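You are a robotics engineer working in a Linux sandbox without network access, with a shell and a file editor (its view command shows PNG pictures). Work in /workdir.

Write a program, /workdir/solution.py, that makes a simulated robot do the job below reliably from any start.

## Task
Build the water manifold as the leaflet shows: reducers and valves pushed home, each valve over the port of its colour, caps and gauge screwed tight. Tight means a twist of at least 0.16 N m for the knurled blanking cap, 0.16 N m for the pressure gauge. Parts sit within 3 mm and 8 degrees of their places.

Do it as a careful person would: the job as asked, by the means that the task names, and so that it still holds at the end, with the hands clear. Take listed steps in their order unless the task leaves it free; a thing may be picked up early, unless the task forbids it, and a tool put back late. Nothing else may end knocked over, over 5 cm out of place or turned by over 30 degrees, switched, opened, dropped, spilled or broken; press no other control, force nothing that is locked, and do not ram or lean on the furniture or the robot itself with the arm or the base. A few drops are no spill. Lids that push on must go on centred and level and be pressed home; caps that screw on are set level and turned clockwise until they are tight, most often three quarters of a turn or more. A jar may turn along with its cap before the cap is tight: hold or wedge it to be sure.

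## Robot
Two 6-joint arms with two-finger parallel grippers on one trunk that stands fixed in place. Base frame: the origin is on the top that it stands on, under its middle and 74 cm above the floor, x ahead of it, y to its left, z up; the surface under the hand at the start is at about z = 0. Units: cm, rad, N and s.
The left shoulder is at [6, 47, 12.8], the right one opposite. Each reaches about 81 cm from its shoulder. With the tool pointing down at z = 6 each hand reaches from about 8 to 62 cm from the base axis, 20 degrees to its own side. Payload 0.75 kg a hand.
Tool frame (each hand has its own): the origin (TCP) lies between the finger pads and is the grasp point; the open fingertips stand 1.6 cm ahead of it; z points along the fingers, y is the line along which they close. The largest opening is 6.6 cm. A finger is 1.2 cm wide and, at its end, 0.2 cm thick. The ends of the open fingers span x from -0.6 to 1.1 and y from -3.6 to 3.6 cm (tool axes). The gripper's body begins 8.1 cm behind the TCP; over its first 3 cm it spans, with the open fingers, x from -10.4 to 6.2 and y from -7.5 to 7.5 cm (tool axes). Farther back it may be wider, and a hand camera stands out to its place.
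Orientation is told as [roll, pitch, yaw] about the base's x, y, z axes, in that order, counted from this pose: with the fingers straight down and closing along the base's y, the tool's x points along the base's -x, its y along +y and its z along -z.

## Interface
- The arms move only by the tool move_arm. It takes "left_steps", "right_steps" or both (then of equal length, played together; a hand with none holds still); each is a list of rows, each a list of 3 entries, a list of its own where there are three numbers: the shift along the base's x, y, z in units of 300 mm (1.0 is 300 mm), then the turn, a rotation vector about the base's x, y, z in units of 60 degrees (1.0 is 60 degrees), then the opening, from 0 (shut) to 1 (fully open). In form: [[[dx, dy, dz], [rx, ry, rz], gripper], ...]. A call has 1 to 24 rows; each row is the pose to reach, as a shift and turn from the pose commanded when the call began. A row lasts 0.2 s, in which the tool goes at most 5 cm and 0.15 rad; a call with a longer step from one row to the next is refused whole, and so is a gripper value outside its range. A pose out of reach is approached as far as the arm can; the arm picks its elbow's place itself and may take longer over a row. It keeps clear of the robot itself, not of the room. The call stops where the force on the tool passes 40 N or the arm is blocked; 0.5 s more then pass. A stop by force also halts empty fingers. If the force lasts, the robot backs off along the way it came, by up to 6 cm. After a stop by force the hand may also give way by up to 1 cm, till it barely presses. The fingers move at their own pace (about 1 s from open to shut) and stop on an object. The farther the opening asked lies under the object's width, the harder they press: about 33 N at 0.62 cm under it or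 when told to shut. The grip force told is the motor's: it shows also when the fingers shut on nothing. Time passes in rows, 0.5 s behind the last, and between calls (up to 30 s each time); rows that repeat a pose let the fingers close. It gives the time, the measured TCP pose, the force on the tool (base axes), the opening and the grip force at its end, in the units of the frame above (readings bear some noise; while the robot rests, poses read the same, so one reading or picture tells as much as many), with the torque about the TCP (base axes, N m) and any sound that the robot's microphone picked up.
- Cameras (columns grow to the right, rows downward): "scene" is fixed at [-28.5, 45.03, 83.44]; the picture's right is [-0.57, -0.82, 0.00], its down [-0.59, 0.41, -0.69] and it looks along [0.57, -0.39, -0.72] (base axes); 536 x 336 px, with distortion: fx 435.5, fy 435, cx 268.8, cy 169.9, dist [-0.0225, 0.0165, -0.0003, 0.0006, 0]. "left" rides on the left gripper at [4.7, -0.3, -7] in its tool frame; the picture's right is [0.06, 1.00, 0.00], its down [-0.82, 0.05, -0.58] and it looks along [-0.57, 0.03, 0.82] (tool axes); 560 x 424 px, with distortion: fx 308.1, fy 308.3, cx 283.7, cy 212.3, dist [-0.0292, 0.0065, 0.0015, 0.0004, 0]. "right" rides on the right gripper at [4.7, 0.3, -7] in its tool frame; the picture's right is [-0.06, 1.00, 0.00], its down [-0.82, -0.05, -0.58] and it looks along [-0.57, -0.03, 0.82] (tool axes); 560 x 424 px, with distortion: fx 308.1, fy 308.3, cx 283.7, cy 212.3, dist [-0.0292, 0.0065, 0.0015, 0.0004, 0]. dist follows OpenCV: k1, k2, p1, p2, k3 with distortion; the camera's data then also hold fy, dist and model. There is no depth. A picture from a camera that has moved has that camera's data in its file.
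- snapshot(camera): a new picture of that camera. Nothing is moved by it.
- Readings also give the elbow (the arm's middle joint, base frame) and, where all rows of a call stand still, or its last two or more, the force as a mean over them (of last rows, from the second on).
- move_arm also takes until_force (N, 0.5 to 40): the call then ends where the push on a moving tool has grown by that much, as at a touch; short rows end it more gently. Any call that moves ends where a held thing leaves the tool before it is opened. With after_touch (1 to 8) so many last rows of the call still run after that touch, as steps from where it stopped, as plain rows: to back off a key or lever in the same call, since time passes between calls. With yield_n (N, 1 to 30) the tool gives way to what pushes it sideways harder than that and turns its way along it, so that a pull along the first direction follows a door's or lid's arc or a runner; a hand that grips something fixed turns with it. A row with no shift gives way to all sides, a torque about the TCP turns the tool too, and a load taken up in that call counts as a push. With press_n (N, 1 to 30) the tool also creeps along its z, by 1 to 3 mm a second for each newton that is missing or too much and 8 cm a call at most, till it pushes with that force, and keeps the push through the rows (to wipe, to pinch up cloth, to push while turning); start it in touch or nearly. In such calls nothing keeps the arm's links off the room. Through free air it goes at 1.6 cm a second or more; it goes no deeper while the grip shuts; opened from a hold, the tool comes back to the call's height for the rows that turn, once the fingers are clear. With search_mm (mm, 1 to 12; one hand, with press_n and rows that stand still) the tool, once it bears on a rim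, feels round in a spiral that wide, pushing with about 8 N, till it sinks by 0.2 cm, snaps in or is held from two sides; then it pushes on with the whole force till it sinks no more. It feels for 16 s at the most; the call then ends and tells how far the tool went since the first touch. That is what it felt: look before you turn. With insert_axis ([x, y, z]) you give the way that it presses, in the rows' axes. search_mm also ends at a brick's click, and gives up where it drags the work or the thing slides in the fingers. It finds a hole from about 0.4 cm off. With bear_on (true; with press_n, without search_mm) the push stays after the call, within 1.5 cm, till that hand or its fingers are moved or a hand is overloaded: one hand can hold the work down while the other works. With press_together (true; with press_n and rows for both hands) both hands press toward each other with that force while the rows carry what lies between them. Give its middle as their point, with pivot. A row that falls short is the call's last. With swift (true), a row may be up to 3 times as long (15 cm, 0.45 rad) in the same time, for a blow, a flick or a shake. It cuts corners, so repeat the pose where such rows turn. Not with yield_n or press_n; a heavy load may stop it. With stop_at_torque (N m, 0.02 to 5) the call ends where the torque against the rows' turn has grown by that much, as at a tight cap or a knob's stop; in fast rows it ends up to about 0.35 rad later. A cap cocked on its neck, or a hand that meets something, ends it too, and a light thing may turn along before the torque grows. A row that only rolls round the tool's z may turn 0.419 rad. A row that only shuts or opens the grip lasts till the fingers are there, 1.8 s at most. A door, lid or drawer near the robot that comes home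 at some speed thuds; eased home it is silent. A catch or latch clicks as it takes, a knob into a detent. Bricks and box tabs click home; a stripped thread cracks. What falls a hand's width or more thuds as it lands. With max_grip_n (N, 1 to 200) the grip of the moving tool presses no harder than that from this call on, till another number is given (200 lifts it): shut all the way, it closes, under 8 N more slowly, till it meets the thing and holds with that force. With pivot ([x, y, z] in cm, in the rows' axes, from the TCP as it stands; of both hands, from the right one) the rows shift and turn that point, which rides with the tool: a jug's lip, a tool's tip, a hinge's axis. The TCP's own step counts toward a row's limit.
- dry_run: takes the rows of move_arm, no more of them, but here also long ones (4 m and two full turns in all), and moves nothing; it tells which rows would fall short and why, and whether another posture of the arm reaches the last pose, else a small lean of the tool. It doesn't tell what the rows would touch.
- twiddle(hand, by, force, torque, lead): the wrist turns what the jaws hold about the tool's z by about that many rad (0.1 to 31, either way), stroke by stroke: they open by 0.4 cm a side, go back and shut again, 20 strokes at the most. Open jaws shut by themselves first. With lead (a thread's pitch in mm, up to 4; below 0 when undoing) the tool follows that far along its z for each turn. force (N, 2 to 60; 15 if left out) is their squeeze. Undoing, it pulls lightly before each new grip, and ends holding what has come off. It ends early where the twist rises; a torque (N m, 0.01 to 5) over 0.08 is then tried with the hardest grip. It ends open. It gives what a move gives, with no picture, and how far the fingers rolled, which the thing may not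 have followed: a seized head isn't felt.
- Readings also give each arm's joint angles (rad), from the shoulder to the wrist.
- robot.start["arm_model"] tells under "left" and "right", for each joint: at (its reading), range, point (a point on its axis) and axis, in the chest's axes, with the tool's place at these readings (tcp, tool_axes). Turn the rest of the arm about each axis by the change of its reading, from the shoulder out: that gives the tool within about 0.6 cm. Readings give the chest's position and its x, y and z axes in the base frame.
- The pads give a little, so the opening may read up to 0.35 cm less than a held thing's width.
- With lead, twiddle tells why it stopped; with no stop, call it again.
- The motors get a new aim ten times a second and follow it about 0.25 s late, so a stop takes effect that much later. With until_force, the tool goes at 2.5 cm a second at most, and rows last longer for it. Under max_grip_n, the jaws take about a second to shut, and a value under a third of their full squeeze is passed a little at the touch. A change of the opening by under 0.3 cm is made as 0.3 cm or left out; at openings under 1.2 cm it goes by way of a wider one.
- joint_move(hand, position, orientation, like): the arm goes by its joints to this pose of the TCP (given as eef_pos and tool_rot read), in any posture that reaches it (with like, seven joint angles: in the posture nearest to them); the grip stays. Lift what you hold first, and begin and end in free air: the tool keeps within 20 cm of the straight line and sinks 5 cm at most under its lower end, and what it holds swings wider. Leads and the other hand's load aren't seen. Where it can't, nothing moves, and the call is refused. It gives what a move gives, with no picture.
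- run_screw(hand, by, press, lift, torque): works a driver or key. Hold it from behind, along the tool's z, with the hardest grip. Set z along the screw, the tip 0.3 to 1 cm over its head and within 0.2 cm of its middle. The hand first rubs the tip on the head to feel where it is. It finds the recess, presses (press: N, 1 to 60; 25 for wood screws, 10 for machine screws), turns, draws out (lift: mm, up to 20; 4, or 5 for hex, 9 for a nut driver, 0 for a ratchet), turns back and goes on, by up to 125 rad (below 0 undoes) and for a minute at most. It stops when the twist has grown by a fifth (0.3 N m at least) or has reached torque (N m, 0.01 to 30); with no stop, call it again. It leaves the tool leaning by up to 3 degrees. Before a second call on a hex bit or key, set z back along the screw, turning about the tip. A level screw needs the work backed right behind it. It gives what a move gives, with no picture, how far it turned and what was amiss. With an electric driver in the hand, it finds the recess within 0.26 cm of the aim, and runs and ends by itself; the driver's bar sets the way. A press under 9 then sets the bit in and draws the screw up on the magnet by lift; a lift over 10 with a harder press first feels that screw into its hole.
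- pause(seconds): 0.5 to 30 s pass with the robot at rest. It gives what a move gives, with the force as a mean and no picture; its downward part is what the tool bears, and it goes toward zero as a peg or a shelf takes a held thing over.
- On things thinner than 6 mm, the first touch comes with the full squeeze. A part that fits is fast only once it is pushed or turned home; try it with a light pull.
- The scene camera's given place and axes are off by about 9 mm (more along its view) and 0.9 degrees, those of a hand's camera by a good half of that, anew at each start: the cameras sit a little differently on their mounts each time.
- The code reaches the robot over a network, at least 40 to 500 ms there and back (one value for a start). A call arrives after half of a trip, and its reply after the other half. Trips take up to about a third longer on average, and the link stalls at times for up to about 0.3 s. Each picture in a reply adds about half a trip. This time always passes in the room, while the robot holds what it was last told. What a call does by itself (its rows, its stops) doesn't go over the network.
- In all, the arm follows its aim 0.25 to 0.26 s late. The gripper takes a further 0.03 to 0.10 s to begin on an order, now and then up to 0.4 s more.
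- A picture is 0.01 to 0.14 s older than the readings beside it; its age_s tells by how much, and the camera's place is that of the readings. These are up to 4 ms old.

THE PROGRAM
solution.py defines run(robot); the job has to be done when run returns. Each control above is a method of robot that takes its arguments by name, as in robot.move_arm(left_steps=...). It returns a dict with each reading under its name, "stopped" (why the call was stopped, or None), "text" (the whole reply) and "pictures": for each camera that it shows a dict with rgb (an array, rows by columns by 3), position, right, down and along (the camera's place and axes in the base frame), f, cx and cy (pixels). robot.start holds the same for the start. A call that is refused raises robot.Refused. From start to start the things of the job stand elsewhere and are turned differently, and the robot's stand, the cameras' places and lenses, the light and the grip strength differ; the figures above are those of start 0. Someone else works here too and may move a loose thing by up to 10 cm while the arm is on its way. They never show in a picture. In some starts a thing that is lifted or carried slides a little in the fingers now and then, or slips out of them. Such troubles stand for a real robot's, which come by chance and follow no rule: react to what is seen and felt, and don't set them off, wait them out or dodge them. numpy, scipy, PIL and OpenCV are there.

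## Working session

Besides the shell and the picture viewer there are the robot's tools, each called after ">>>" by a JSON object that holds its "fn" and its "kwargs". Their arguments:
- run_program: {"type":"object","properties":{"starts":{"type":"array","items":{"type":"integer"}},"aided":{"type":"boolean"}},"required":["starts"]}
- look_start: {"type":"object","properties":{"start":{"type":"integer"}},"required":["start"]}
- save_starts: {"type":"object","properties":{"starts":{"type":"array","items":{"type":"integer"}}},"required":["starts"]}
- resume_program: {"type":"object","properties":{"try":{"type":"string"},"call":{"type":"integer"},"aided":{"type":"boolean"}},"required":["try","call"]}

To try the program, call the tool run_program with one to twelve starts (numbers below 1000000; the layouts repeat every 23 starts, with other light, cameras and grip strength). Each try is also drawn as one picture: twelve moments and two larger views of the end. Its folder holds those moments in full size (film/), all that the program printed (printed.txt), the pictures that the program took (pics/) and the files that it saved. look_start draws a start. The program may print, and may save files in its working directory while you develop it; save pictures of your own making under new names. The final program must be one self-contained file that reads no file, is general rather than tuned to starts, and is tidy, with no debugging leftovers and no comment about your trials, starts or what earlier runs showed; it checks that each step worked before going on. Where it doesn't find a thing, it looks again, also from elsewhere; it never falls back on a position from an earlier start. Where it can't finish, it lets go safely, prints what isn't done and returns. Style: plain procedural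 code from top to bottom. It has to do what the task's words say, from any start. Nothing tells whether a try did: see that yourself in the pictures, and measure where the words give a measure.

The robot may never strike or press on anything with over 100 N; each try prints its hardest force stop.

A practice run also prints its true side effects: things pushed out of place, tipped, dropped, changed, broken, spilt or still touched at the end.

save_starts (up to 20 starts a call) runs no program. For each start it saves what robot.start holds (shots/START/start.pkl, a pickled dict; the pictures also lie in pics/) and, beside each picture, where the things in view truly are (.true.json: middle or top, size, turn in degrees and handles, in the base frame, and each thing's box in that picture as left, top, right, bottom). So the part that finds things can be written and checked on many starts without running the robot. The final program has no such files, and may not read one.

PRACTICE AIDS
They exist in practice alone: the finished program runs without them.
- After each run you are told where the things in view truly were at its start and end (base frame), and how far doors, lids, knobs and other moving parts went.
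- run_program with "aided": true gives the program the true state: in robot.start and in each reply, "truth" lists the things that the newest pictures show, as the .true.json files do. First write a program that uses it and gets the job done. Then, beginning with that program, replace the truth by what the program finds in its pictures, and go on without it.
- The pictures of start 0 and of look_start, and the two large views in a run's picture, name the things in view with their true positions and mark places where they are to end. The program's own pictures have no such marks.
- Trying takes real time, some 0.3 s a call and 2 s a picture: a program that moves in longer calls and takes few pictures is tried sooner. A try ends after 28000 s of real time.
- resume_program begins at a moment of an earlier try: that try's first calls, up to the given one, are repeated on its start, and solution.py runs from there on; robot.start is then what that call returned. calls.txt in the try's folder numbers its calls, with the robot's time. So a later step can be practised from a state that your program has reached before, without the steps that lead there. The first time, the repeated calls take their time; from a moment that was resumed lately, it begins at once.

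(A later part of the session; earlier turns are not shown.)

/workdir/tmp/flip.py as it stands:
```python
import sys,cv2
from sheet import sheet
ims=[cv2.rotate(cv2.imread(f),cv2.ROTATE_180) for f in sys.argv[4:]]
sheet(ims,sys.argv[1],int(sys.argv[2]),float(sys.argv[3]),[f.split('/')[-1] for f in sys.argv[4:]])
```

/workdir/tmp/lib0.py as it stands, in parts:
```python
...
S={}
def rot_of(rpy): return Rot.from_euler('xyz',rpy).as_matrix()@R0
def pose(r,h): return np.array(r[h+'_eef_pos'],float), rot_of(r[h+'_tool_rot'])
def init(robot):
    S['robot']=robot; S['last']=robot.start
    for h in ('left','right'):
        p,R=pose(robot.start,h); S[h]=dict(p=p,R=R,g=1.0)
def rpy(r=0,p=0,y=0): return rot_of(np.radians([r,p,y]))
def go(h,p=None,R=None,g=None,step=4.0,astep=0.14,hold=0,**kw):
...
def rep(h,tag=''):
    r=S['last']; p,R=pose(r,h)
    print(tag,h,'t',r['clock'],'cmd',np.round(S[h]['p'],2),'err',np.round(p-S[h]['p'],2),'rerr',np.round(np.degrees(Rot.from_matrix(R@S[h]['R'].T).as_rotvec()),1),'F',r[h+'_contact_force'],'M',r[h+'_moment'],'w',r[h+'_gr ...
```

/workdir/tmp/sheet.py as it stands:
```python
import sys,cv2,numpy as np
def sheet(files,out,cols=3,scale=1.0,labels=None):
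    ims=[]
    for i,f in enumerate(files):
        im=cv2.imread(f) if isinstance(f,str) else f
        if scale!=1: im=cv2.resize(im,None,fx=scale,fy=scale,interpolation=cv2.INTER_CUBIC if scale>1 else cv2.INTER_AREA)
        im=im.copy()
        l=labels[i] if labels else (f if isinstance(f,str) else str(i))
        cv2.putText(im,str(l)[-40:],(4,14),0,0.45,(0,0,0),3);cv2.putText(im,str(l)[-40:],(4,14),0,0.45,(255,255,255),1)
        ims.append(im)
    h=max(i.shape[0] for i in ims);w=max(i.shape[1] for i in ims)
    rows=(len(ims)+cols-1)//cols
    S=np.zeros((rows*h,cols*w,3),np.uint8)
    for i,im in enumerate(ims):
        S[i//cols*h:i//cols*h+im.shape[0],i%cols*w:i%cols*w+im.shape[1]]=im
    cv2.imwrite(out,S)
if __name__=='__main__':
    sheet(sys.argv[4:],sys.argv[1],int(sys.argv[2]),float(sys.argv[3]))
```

View /workdir/tmp/a.png

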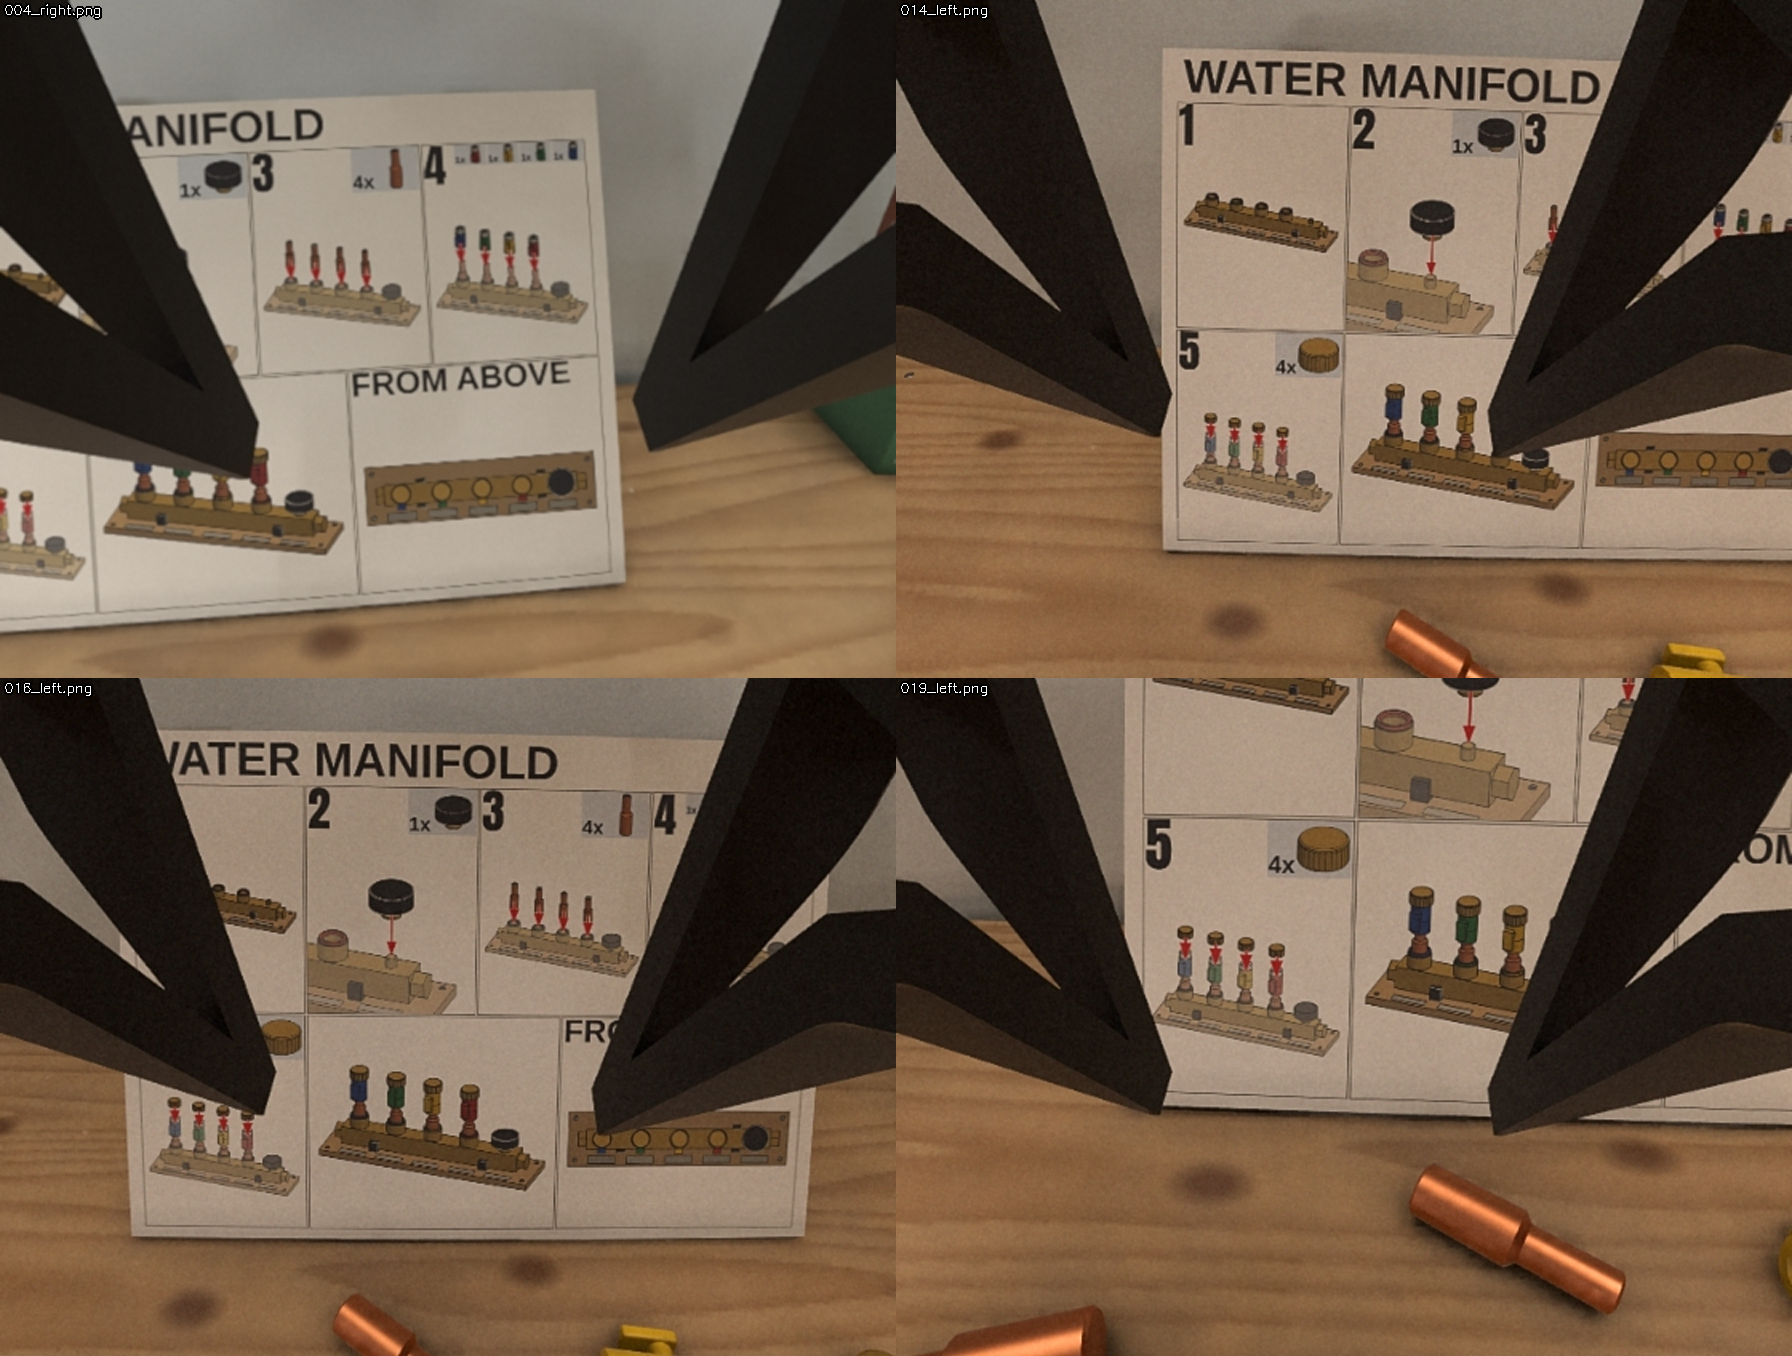

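View /workdir/tmp/b.png

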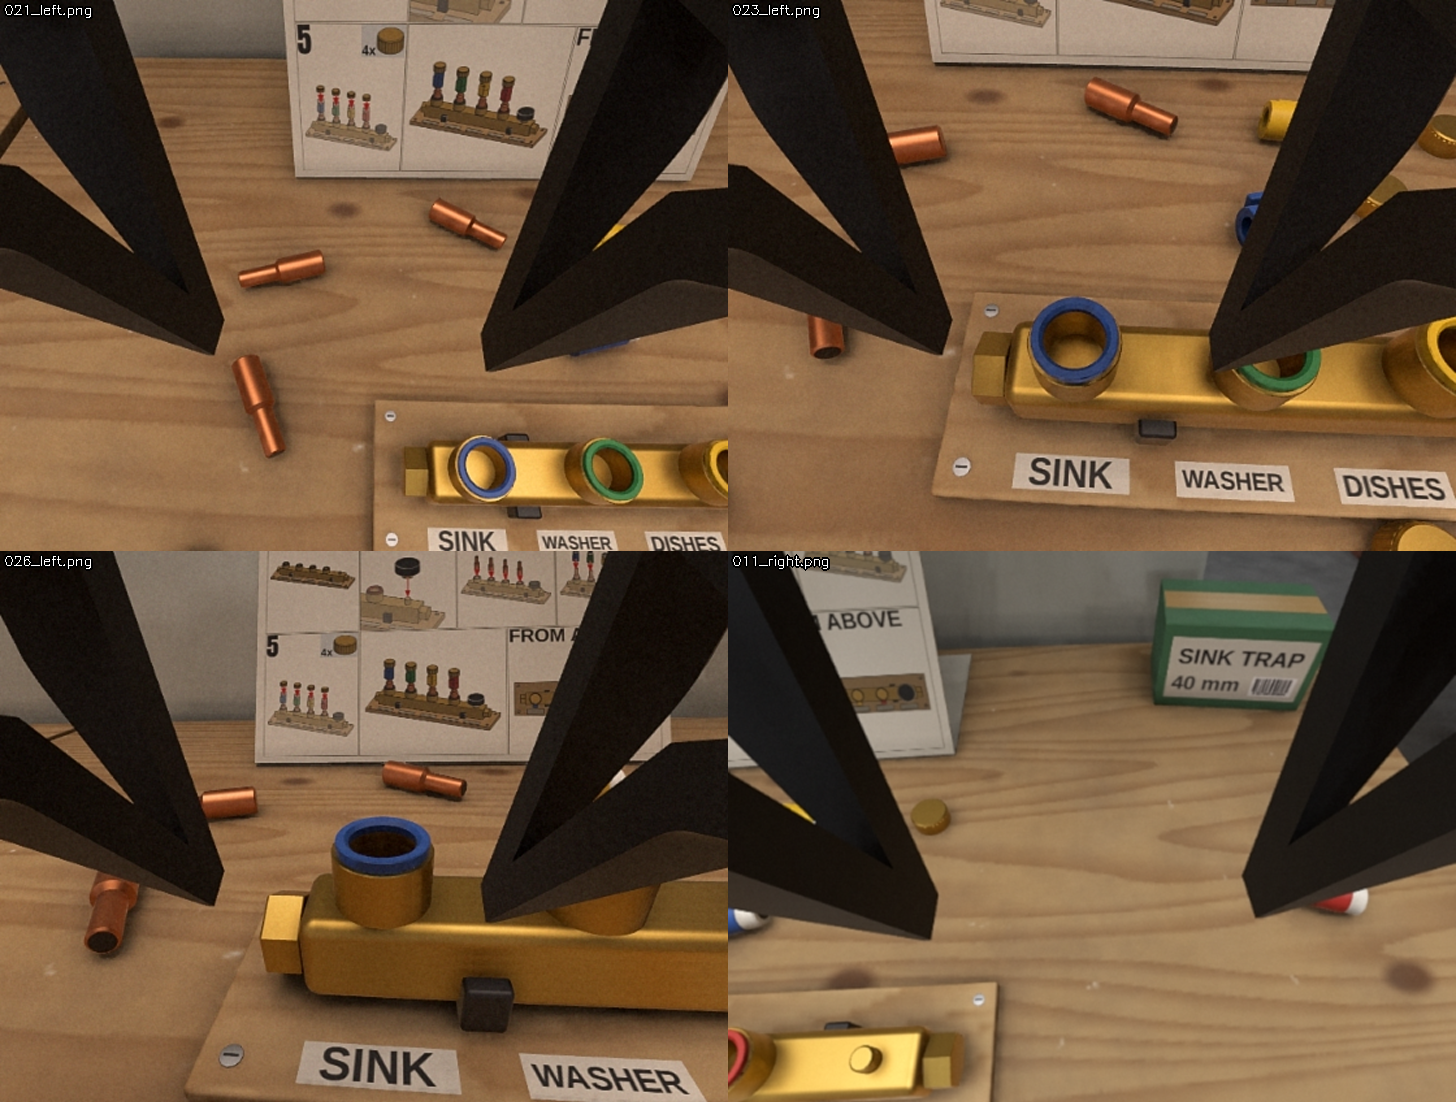

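```bash
cd /workdir; python3 -c "
import cv2,numpy as np
P='runs/004_start0/pics/'
a=cv2.rotate(cv2.imread(P+'004_right.png'),cv2.ROTATE_180)
b=cv2.rotate(cv2.imread(P+'016_left.png'),cv2.ROTATE_180)
c=cv2.rotate(cv2.imread(P+'019_left.png'),cv2.ROTATE_180)
z=lambda im,x,y,w,h,s: cv2.resize(im[y:y+h,x:x+w],None,fx=s,fy=s,interpolation=cv2.INTER_LANCZOS4)
import sys; sys.path.insert(0,'tmp')
from sheet import sheet
sheet([z(a,220,260,160,90,5),z(b,190,230,160,90,5),z(c,280,115,160,90,5),z(a,260,85,130,110,4)],'tmp/a.png',2)
"
```

```text
(no output)
```

View /workdir/tmp/a.png

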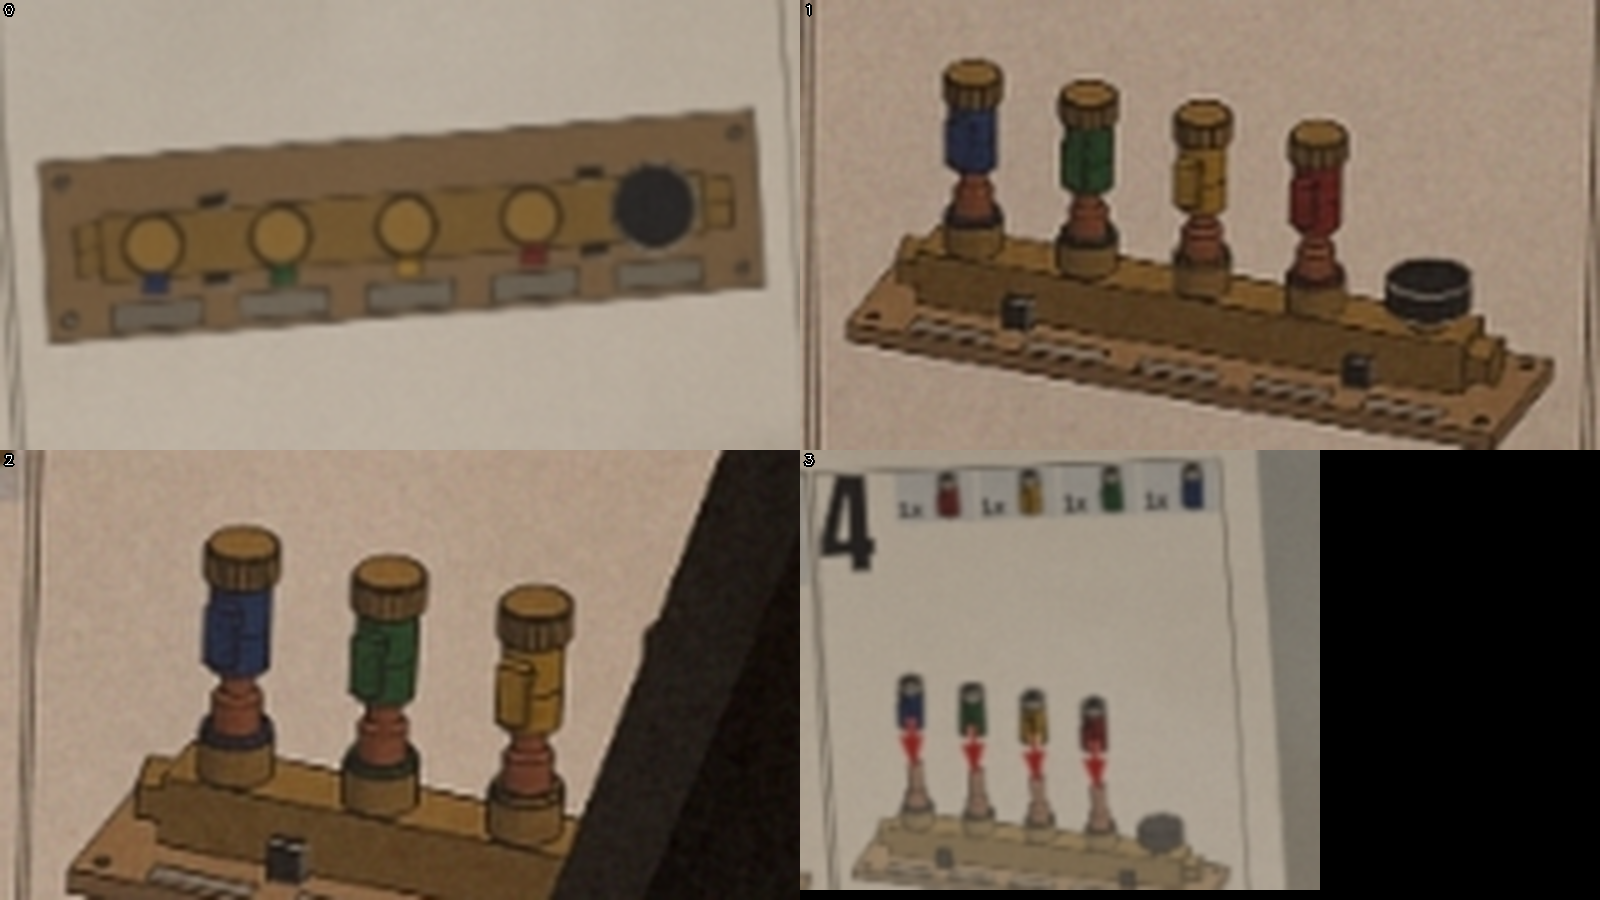

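View /workdir/runs/004_start0/film.png

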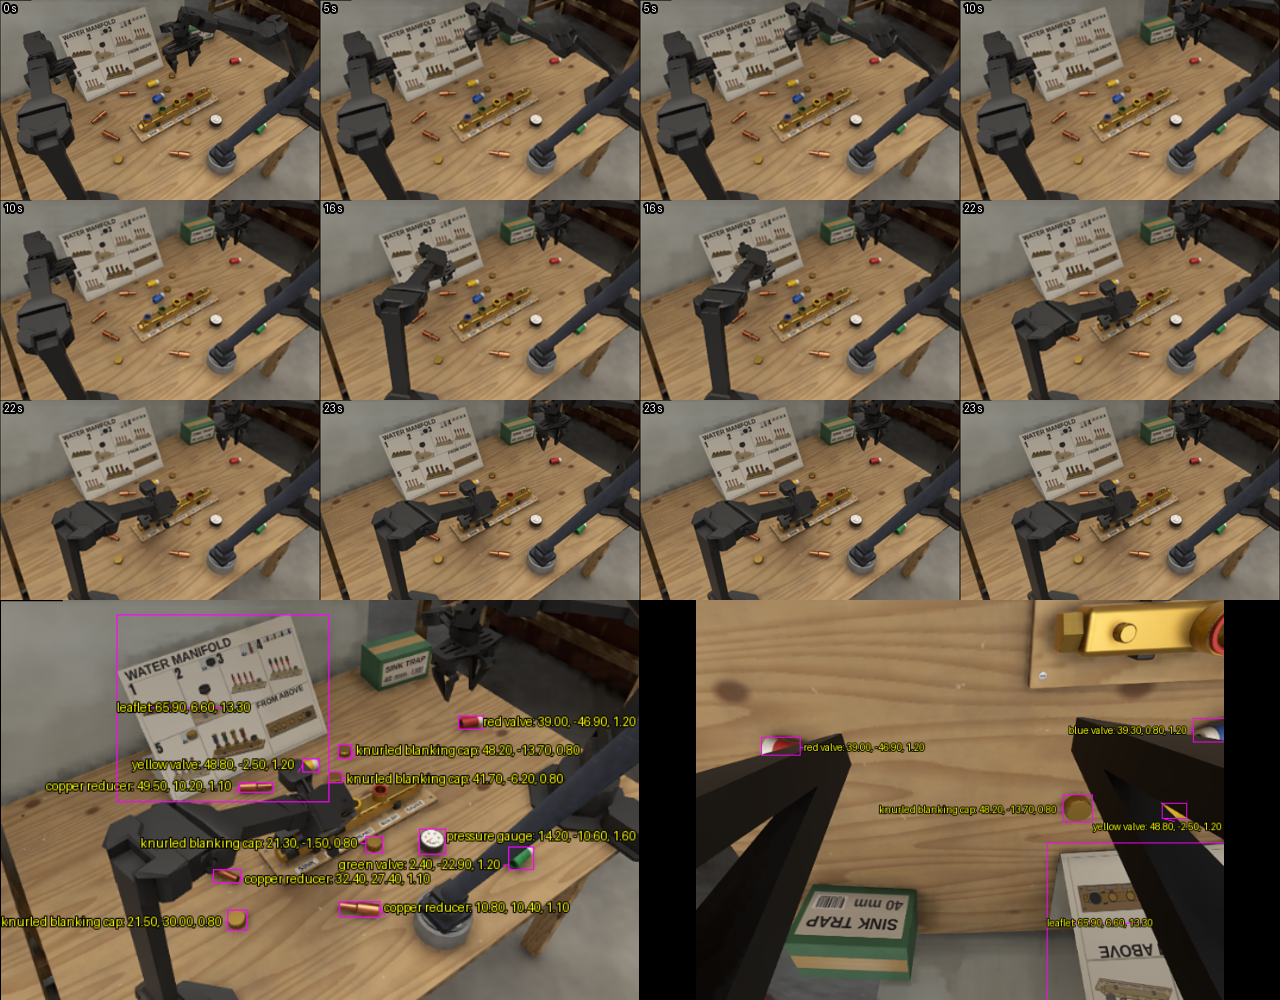

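```bash
cd /workdir; cat > tmp/kin.py <<'E'
import numpy as np
from scipy.spatial.transform import Rotation as Rot
SIDE={'left':1,'right':-1}
def Rx(a): c,s=np.cos(a),np.sin(a); return np.array([[1,0,0],[0,c,-s],[0,s,c]])
def Ry(a): c,s=np.cos(a),np.sin(a); return np.array([[c,0,s],[0,1,0],[-s,0,c]])
def Rz(a): c,s=np.cos(a),np.sin(a); return np.array([[c,-s,0],[s,c,0],[0,0,1]])
TOOL=Ry(-np.pi/2)@np.diag([-1.,1,-1])
LIM=np.array([[-3.054,3.054],[-1.815,1.2217],[0.2,3.1067],[-3.054,3.054],[-1.8326,2.199],[-3.054,3.054]])
def q6(r,h): q=r[h+'_joint angles']; return np.array([q[0],q[1],q[3],q[4],q[5],q[6]])
def fk(h,q,full=False):
    m=-SIDE[h]
    sh=np.array([6,47*SIDE[h],12.8])
    A=Rz(m*q[0])@Ry(q[1]); el=sh+A@[5.955,0,30]
    B=A@Ry(q[2]-np.pi/2); wr=el+B@[30,0,0]
    C=B@Rx(m*q[3])@Ry(q[4])@Rx(m*q[5]); p=wr+C@[19.98,0,0]
    return (p,C@TOOL,el,wr) if full else (p,C@TOOL)
def ik(h,p,R,flip=False):
    m=-SIDE[h]; sh=np.array([6,47*SIDE[h],12.8])
    w=p-19.98*R[:,2]-sh; d=np.linalg.norm(w); L=np.hypot(5.955,30); o=np.arctan2(5.955,30)
    c=(d*d-L*L-900)/(2*L*30)
    if abs(c)>1: return None
    e=np.arccos(c); yaw=np.arctan2(w[1],w[0])
    q1=np.arctan2(np.hypot(w[0],w[1]),w[2])-np.arctan2(30*np.sin(e),L+30*np.cos(e))-o
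    q2=e+o
    M=(Rz(yaw)@Ry(q1+q2-np.pi/2)).T@R@TOOL.T
    s=-1 if flip else 1
    q4=s*np.arccos(np.clip(M[0,0],-1,1)); q3=np.arctan2(s*M[1,0],-s*M[2,0]); q5=np.arctan2(s*M[0,1],s*M[0,2])
    return np.array([m*yaw,q1,q2,m*q3,q4,m*q5])
def ok(h,p,R,margin=0.05):
    q=ik(h,np.array(p,float),R)
    return q is not None and np.all(q>LIM[:,0]+margin) and np.all(q<LIM[:,1]-margin)
E
cd tmp; python3 -c "
from kin import *; from lib0 import *
import pickle
for s in [0,3,11]:
  r=pickle.load(open(f'../shots/{s}/start.pkl','rb'))
  for h in SIDE:
    q=q6(r,h); p,R=fk(h,q); P,Q=pose(r,h); print(np.round(p-P,2),np.round(Rot.from_matrix(R@Q.T).as_rotvec(),4),np.round(ik(h,P,Q)-q,3))
    c=r['pictures'][h]; print('   cam',np.round(Q.T@(c['position']-P),2),np.round(Q.T@c['right'],3),np.round(Q.T@c['along'],3),c['f'],c['cx'],c['cy'],c['dist'])
print(fk('right',[1.059, 0.473, 0.944, -0.367, 1.525, 1.028]), rot_of([-0.017, -0.415, 0.014]))
"
cd ..; cat tmp/kin.py tmp/lib0.py > solution.py; cat >> solution.py <<'E'
LOG=[]
def snap(h,tag=''):
    r=S['robot'].snapshot(camera=h)
    LOG.append(dict(h=h,tag=tag,pic=r['pictures'][h],truth=r.get('truth'),r={k:v for k,v in S['last'].items() if k not in('pictures',)},cmd=(S[h]['p'],S[h]['R']) if h in S else None))
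def run(robot):
    init(robot)
    rng=np.random.default_rng(0)
    go('right',[30,-35,24],rpy(0,0,0))
    for h in ('left','right'):
        s=SIDE[h]; n=0
        while n<24:
            p=np.array([rng.uniform(18,36),s*rng.uniform(0,22),rng.uniform(13,24)])
            R=Rz(np.radians(rng.uniform(-100,60)*s))@rpy(rng.uniform(-15,15),rng.uniform(-15,30),0)
            if not ok(h,p,R,0.2): continue
            n+=1
            go(h,p,R,hold=2); rep(h); snap(h)
        go(h,[30,35*s,24],rpy(0,0,0))
    pickle.dump(LOG,open('log.pkl','wb'))
E
```

```text
[-0.03  0.02 -0.03] [-0.      0.0014  0.0009] [ 0.001  0.    -0.002 -0.    -0.    -0.   ]
   cam [ 4.71 -0.19 -7.07] [0.06  0.998 0.001] [-0.573  0.034  0.819] 308.1 283.7 212.3 [-0.0292  0.0065  0.0015  0.0004  0.    ]
[-0.01  0.02 -0.02] [0.0015 0.0018 0.0015] [ 0.001  0.    -0.001 -0.002  0.001  0.001]
   cam [ 4.71  0.25 -6.99] [-0.06   0.998 -0.   ] [-0.573 -0.034  0.819] 308.1 283.7 212.3 [-0.0292  0.0065  0.0015  0.0004  0.    ]
[-0.01 -0.   -0.05] [ 0.0012  0.0001 -0.003 ] [-0.001 -0.    -0.001  0.001  0.001  0.003]
   cam [ 4.68 -0.34 -7.04] [0.057 0.998 0.   ] [-0.576  0.033  0.817] 308.1 283.7 212.3 [-0.0292  0.0065  0.0015  0.0004  0.    ]
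[-0.01 -0.02 -0.04] [-0.0005  0.0004 -0.0011] [ 0.     0.    -0.002 -0.     0.001 -0.001]
   cam [ 4.78  0.3  -6.95] [-0.062  0.998  0.   ] [-0.575 -0.036  0.817] 308.1 283.7 212.3 [-0.0292  0.0065  0.0015  0.0004  0.    ]
[ 0.01 -0.01  0.  ] [-0.0002  0.0023 -0.0014] [ 0.001 -0.001  0.002 -0.002 -0.002  0.002]
   cam [ 4.65 -0.2  -7.09] [ 0.058  0.998 -0.001] [-0.573  0.034  0.819] 308.1 283.7 212.3 [-0.0292  0.0065  0.0015  0.0004  0.    ]
[ 0.04 -0.01  0.  ] [-0.0005  0.     -0.0001] [ 0.001 -0.002  0.003  0.    -0.002  0.001]
   cam [ 4.65  0.26 -6.97] [-0.061  0.998  0.   ] [-0.574 -0.035  0.818] 308.1 283.7 212.3 [-0.0292  0.0065  0.0015  0.0004  0.    ]
(array([37.89271629, -4.8462853 , 23.11911712]), array([[-0.91445284, -0.00749325,  0.4046231 ],
       [-0.01330979,  0.99984455, -0.01156405],
       [-0.40447354, -0.01596023, -0.91441042]])) [[-0.91502664 -0.00714429  0.40333015]
 [-0.01281121  0.99985347 -0.01135386]
 [-0.40318993 -0.01555623 -0.91498409]]
```

>>> {"fn": "run_program", "kwargs": {"starts": [0,23], "aided": true}}

```text
start 0: the program ran to its end; ended at 166 s after 99 calls; force stops 0; side effects: none; picture: runs/005_start0/film.png
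truly, at the start (base frame, cm): copper reducer middle [10.8, 10.4, 1.1], turned 46.0 degrees; blue valve middle [39.3, 0.8, 1.2], turned 13.0 degrees; knurled blanking cap middle [21.3, -1.5, 0.8], turned 160.0 degrees; copper reducer middle [32.4, 27.4, 1.1], turned -153.0 degrees; green valve middle [2.4, -22.9, 1.2], turned 8.0 degrees; knurled blanking cap middle [21.5, 30.0, 0.8], turned -108.0 degrees; copper reducer middle [49.5, 10.2, 1.1], turned -122.0 degrees; yellow valve middle [48.8, -2.5, 1.2], turned -7.0 degrees; knurled blanking cap middle [41.7, -6.2, 0.8], turned -88.0 degrees; copper reducer middle [44.0, 27.2, 1.1], turned 107.0 degrees; red valve middle [39.0, -46.9, 1.2], turned -20.0 degrees; knurled blanking cap middle [48.2, -13.7, 0.8], turned 163.0 degrees; pressure gauge middle [14.2, -10.6, 1.6], turned -129.0 degrees; leaflet middle [65.9, 6.6, 13.3], turned -89.0 degrees
truly, at the end (base frame, cm): copper reducer middle [10.8, 10.4, 1.1], turned 46.0 degrees; blue valve middle [39.3, 0.8, 1.2], turned 13.0 degrees; knurled blanking cap middle [21.3, -1.5, 0.8], turned 160.0 degrees; copper reducer middle [32.4, 27.4, 1.1], turned -153.0 degrees; green valve middle [2.4, -22.9, 1.2], turned 8.0 degrees; knurled blanking cap middle [21.5, 30.0, 0.8], turned -108.0 degrees; copper reducer middle [49.5, 10.2, 1.1], turned -122.0 degrees; yellow valve middle [48.8, -2.5, 1.2], turned -7.0 degrees; knurled blanking cap middle [41.7, -6.2, 0.8], turned -88.0 degrees; copper reducer middle [44.0, 27.2, 1.1], turned 107.0 degrees; red valve middle [39.0, -46.9, 1.2], turned -20.0 degrees; knurled blanking cap middle [48.2, -13.7, 0.8], turned 163.0 degrees; pressure gauge middle [14.2, -10.6, 1.6], turned -129.0 degrees; sink trap carton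 middle [68.0, -46.0, 5.0], turned -97.0 degrees
 6.6 0.0
 right t 108.2 cmd [ 28.4  -13.25  23.59] err [-0.25 -0.06  0.4 ] rerr [ 0.   1.7 -0.6] F [-8.2, -12.7, -8.4] M [0.39, -0.1, 0.07] w 6.6 0.1
 right t 112.5 cmd [21.19 -8.54 13.69] err [ 0.09 -0.14 -0.27] rerr [-0.9 -0.3  0.2] F [6.9, 16.1, 0.2] M [-0.35, 0.02, 0.05] w 6.6 0.1
 right t 114.8 cmd [ 33.72 -10.39  23.04] err [-0.02 -0.05 -1.08] rerr [-1.3  0.8 -0.2] F [1.4, 1.9, -3.9] M [-0.2, 0.32, -0.06] w 6.6 0.1
 right t 117.4 cmd [19.32 -1.55 22.56] err [-0.13 -0.3   0.22] rerr [ 0.4 -0.4  0.2] F [-3.3, -16.2, -8.2] M [0.42, 0.02, 0.04] w 6.6 0.0
 right t 120.1 cmd [ 19.67 -12.73  15.17] err [-0.01 -0.25 -0.07] rerr [-0.9 -0.5 -0.3] F [6.3, 8.9, -0.4] M [-0.2, -0.01, 0.14] w 6.6 0.1
 right t 123.2 cmd [ 21.29 -21.19  21.81] err [-0.17 -0.1   0.03] rerr [-0.1  0.9 -0.8] F [2.3, 2.6, -5.2] M [0.33, -0.15, -0.11] w 6.6 0.1
 right t 126.3 cmd [ 29.79 -20.1   13.72] err [-0.38 -0.38  0.38] rerr [-0.1 -0.3  0.3] F [-6.5, -7.6, -1.3] M [-0.14, 0.26, 0.0] w 6.6 0.1
 right t 129.7 cmd [ 35.89 -17.19  18.34] err [-0.34 -0.41  0.17] rerr [0.4 0.8 0.1] F [-7.5, -6.2, -2.2] M [-0.3, 0.18, 0.08] w 6.6 0.0
 right t 131.9 cmd [ 30.75 -17.36  21.79] err [-0.05 -0.09 -0.43] rerr [-0.1  2.2 -0.2] F [0.2, 0.8, -6.9] M [0.35, -0.18, -0.05] w 6.6 0.0
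 right t 134.5 cmd [24.52 -9.18 18.96] err [ 0.01 -0.18  0.5 ] rerr [0.  1.7 0. ] F [0.6, -0.5, 2.9] M [-0.22, 0.26, 0.02] w 6.6 0.0
 right t 138.6 cmd [ 31.4  -18.74  14.53] err [-0.14 -0.2   0.65] rerr [ 0.4 -0.7 -0.3] F [-3.1, -2.8, 1.3] M [0.02, -0.41, -0.12] w 6.6 0.1
 right t 141.4 cmd [33.19 -9.33 23.78] err [-0.16 -0.23  0.32] rerr [-0.5 -0.6 -0.3] F [-10.7, -10.9, -7.4] M [0.34, -0.15, -0.09] w 6.6 0.1
 right t 146.7 cmd [28.27 -2.06 17.31] err [ 0.02 -0.14  0.23] rerr [-0.2  1.8 -0.4] F [4.1, 7.8, 5.5] M [-0.28, 0.29, 0.0] w 6.6 0.1
 right t 152.0 cmd [ 25.63 -12.9   14.35] err [-0.14 -0.09 -0.07] rerr [-1.1 -0.5 -0. ] F [8.8, 11.0, 2.1] M [-0.33, 0.17, 0.18] w 6.6 0.1
 right t 154.7 cmd [ 34.14 -12.83  13.44] err [-0.45 -0.38  0.33] rerr [ 0.3 -0.4 -0.5] F [-9.6, -7.7, -3.3] M [0.08, -0.32, -0.09] w 6.6 0.1
 right t 157.8 cmd [ 27.58 -17.89  23.97] err [-0.04  0.29 -0.05] rerr [ 0.5  1.3 -0.3] F [7.7, 11.9, 2.5] M [0.39, -0.07, 0.06] w 6.6 0.0
 right t 160.3 cmd [31.55 -9.66 19.47] err [-0.23 -0.12  0.17] rerr [-0.3  1.6 -0.3] F [-9.8, -11.6, -7.1] M [0.15, -0.29, -0.05] w 6.6 0.1
 right t 163.5 cmd [ 21.43 -18.98  19.21] err [0.09 0.1  0.38] rerr [0.3 1.  0.2] F [6.3, 8.4, 3.8] M [-0.25, 0.33, 0.03] w 6.6 0.0

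start 23: the program ran to its end; ended at 144 s after 99 calls; force stops 0; side effects: none; picture: runs/005_start23/film.png
truly, at the start (base frame, cm): copper reducer middle [10.8, 10.4, 1.1], turned 46.0 degrees; blue valve middle [39.3, 0.8, 1.2], turned 13.0 degrees; knurled blanking cap middle [21.3, -1.5, 0.8], turned 160.0 degrees; copper reducer middle [32.4, 27.4, 1.1], turned -153.0 degrees; green valve middle [2.4, -22.9, 1.2], turned 8.0 degrees; knurled blanking cap middle [21.5, 30.0, 0.8], turned -108.0 degrees; copper reducer middle [49.5, 10.2, 1.1], turned -122.0 degrees; yellow valve middle [48.8, -2.5, 1.2], turned -7.0 degrees; knurled blanking cap middle [41.7, -6.2, 0.8], turned -88.0 degrees; copper reducer middle [44.0, 27.2, 1.1], turned 107.0 degrees; red valve middle [39.0, -46.9, 1.2], turned -20.0 degrees; knurled blanking cap middle [48.2, -13.7, 0.8], turned 163.0 degrees; pressure gauge middle [14.2, -10.6, 1.6], turned -129.0 degrees; leaflet middle [65.9, 6.6, 13.3], turned -89.0 degrees
truly, at the end (base frame, cm): copper reducer middle [10.8, 10.4, 1.1], turned 46.0 degrees; blue valve middle [39.3, 0.8, 1.2], turned 13.0 degrees; knurled blanking cap middle [21.3, -1.5, 0.8], turned 160.0 degrees; copper reducer middle [32.4, 27.4, 1.1], turned -153.0 degrees; green valve middle [2.4, -22.9, 1.2], turned 8.0 degrees; knurled blanking cap middle [21.5, 30.0, 0.8], turned -108.0 degrees; copper reducer middle [49.5, 10.2, 1.1], turned -122.0 degrees; yellow valve middle [48.8, -2.5, 1.2], turned -7.0 degrees; knurled blanking cap middle [41.7, -6.2, 0.8], turned -88.0 degrees; copper reducer middle [44.0, 27.2, 1.1], turned 107.0 degrees; red valve middle [39.0, -46.9, 1.2], turned -20.0 degrees; knurled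 blanking cap middle [48.2, -13.7, 0.8], turned 163.0 degrees; pressure gauge middle [14.2, -10.6, 1.6], turned -129.0 degrees; sink trap carton middle [68.0, -46.0, 5.0], turned -97.0 degrees
ht t 94.2 cmd [ 28.4  -13.25  23.59] err [ 0.02 -0.01  0.53] rerr [-0.1  1.6 -0.6] F [-8.2, -14.7, -8.0] M [0.36, -0.08, 0.09] w 6.59 0.0
 right t 97.9 cmd [21.19 -8.54 13.69] err [ 0.06 -0.28 -0.19] rerr [-0.9 -0.2  0.1] F [7.1, 16.2, 0.9] M [-0.4, -0.01, 0.06] w 6.59 0.1
 right t 99.8 cmd [ 33.72 -10.39  23.04] err [ 0.09 -0.54 -0.77] rerr [-1.4  0.9 -0. ] F [2.9, 4.6, -3.1] M [-0.34, 0.18, -0.01] w 6.59 0.0
 right t 101.9 cmd [19.32 -1.55 22.56] err [-0.46 -0.42  0.14] rerr [ 0.2 -0.3  0.2] F [-3.6, -15.3, -7.3] M [0.42, 0.03, 0.06] w 6.59 0.1
 right t 104.3 cmd [ 19.67 -12.73  15.17] err [-0.05  0.11 -0.01] rerr [-0.7 -0.3 -0.5] F [8.1, 10.1, 1.7] M [-0.26, 0.03, 0.16] w 6.59 0.0
 right t 106.8 cmd [ 21.29 -21.19  21.81] err [-0.11  0.06  0.14] rerr [ 0.1  1.1 -0.2] F [0.7, 3.4, -4.5] M [0.35, -0.15, -0.12] w 6.59 0.2
 right t 109.5 cmd [ 29.79 -20.1   13.72] err [-0.43 -0.53  0.66] rerr [-0.  -0.3  0.3] F [-7.0, -7.7, -2.1] M [-0.18, 0.39, 0.02] w 6.59 0.1
 right t 112.5 cmd [ 35.89 -17.19  18.34] err [-0.32 -0.51  0.34] rerr [0.4 1.  0.4] F [-9.7, -6.3, -2.5] M [-0.18, 0.04, 0.05] w 6.59 0.0
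 right t 114.2 cmd [ 30.75 -17.36  21.79] err [-0.1  -0.18 -0.63] rerr [-0.3  2.  -0.4] F [1.4, 1.6, -7.0] M [0.37, -0.17, -0.09] w 6.59 0.1
 right t 116.3 cmd [24.52 -9.18 18.96] err [-0.1  -0.1   0.82] rerr [0.3 1.4 0.1] F [1.1, 2.6, 5.4] M [-0.3, 0.27, 0.01] w 6.59 0.1
 right t 120.0 cmd [ 31.4  -18.74  14.53] err [ 0.04 -0.2   0.78] rerr [ 0.6 -1.  -0.2] F [0.3, 0.7, 3.7] M [-0.03, -0.4, -0.11] w 6.59 0.1
 right t 122.4 cmd [33.19 -9.33 23.78] err [ 0.13 -0.34  0.13] rerr [-0.3 -0.8 -0.4] F [-10.6, -9.9, -7.0] M [0.37, -0.17, -0.06] w 6.59 0.1
 right t 127.3 cmd [28.27 -2.06 17.31] err [-0.07 -0.12  0.39] rerr [-0.2  1.7 -0.3] F [1.4, 3.8, 3.7] M [-0.23, 0.22, 0.0] w 6.59 0.0
 right t 132.0 cmd [ 25.63 -12.9   14.35] err [-0.12 -0.15  0.03] rerr [-1.3 -0.2  0. ] F [8.9, 10.0, 0.7] M [-0.33, 0.14, 0.2] w 6.59 0.1
 right t 134.2 cmd [ 34.14 -12.83  13.44] err [-0.25 -0.33  0.51] rerr [ 0.  -0.1 -0.6] F [-11.9, -10.5, -2.6] M [0.3, -0.19, -0.15] w 6.59 0.2
 right t 137.0 cmd [ 27.58 -17.89  23.97] err [ 0.07  0.23 -0.13] rerr [ 0.2  1.4 -0.3] F [6.6, 12.3, 3.4] M [0.27, -0.05, 0.0] w 6.59 0.0
 right t 139.1 cmd [31.55 -9.66 19.47] err [-0.48 -0.23  0.27] rerr [-0.3  1.4  0. ] F [-9.5, -11.3, -3.6] M [-0.3, 0.06, 0.02] w 6.59 0.0
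 right t 141.8 cmd [ 21.43 -18.98  19.21] err [ 0.09 -0.04  0.58] rerr [0.1 0.7 0.3] F [5.5, 8.7, 3.3] M [-0.27, 0.3, 0.01] w 6.59 0.0
```

```bash
cd /workdir
cd tmp; python3 -c "
from kin import *; from lib0 import *; from sheet import sheet
L=pickle.load(open('../runs/005_start0/log.pkl','rb'))
for e in L[:4]+L[24:28]:
    P,Q=pose(e['r'],e['h']); c=e['pic']
    print('   cam',np.round(Q.T@(c['position']-P),2),np.round(Q.T@c['right'],3),np.round(Q.T@c['along'],3))
sheet([e['pic']['rgb'][:,:,::-1] for e in L[::3]],'a.png',4,0.75)
"
```

```text
   cam [ 4.82 -0.24 -6.99] [0.06  0.998 0.001] [-0.575  0.033  0.818]
   cam [ 4.63 -0.26 -7.  ] [ 0.06   0.998 -0.   ] [-0.573  0.035  0.819]
   cam [ 4.78 -0.26 -7.03] [0.06  0.998 0.001] [-0.575  0.034  0.818]
   cam [ 4.69 -0.25 -7.06] [0.059 0.998 0.001] [-0.573  0.033  0.819]
   cam [ 4.73  0.25 -7.  ] [-0.061  0.998 -0.   ] [-0.573 -0.034  0.819]
   cam [ 4.72  0.33 -7.02] [-0.06   0.998  0.002] [-0.575 -0.036  0.818]
   cam [ 4.67  0.32 -7.02] [-0.059  0.998  0.002] [-0.574 -0.036  0.818]
   cam [ 4.65  0.26 -7.02] [-0.061  0.998  0.001] [-0.573 -0.036  0.819]
```

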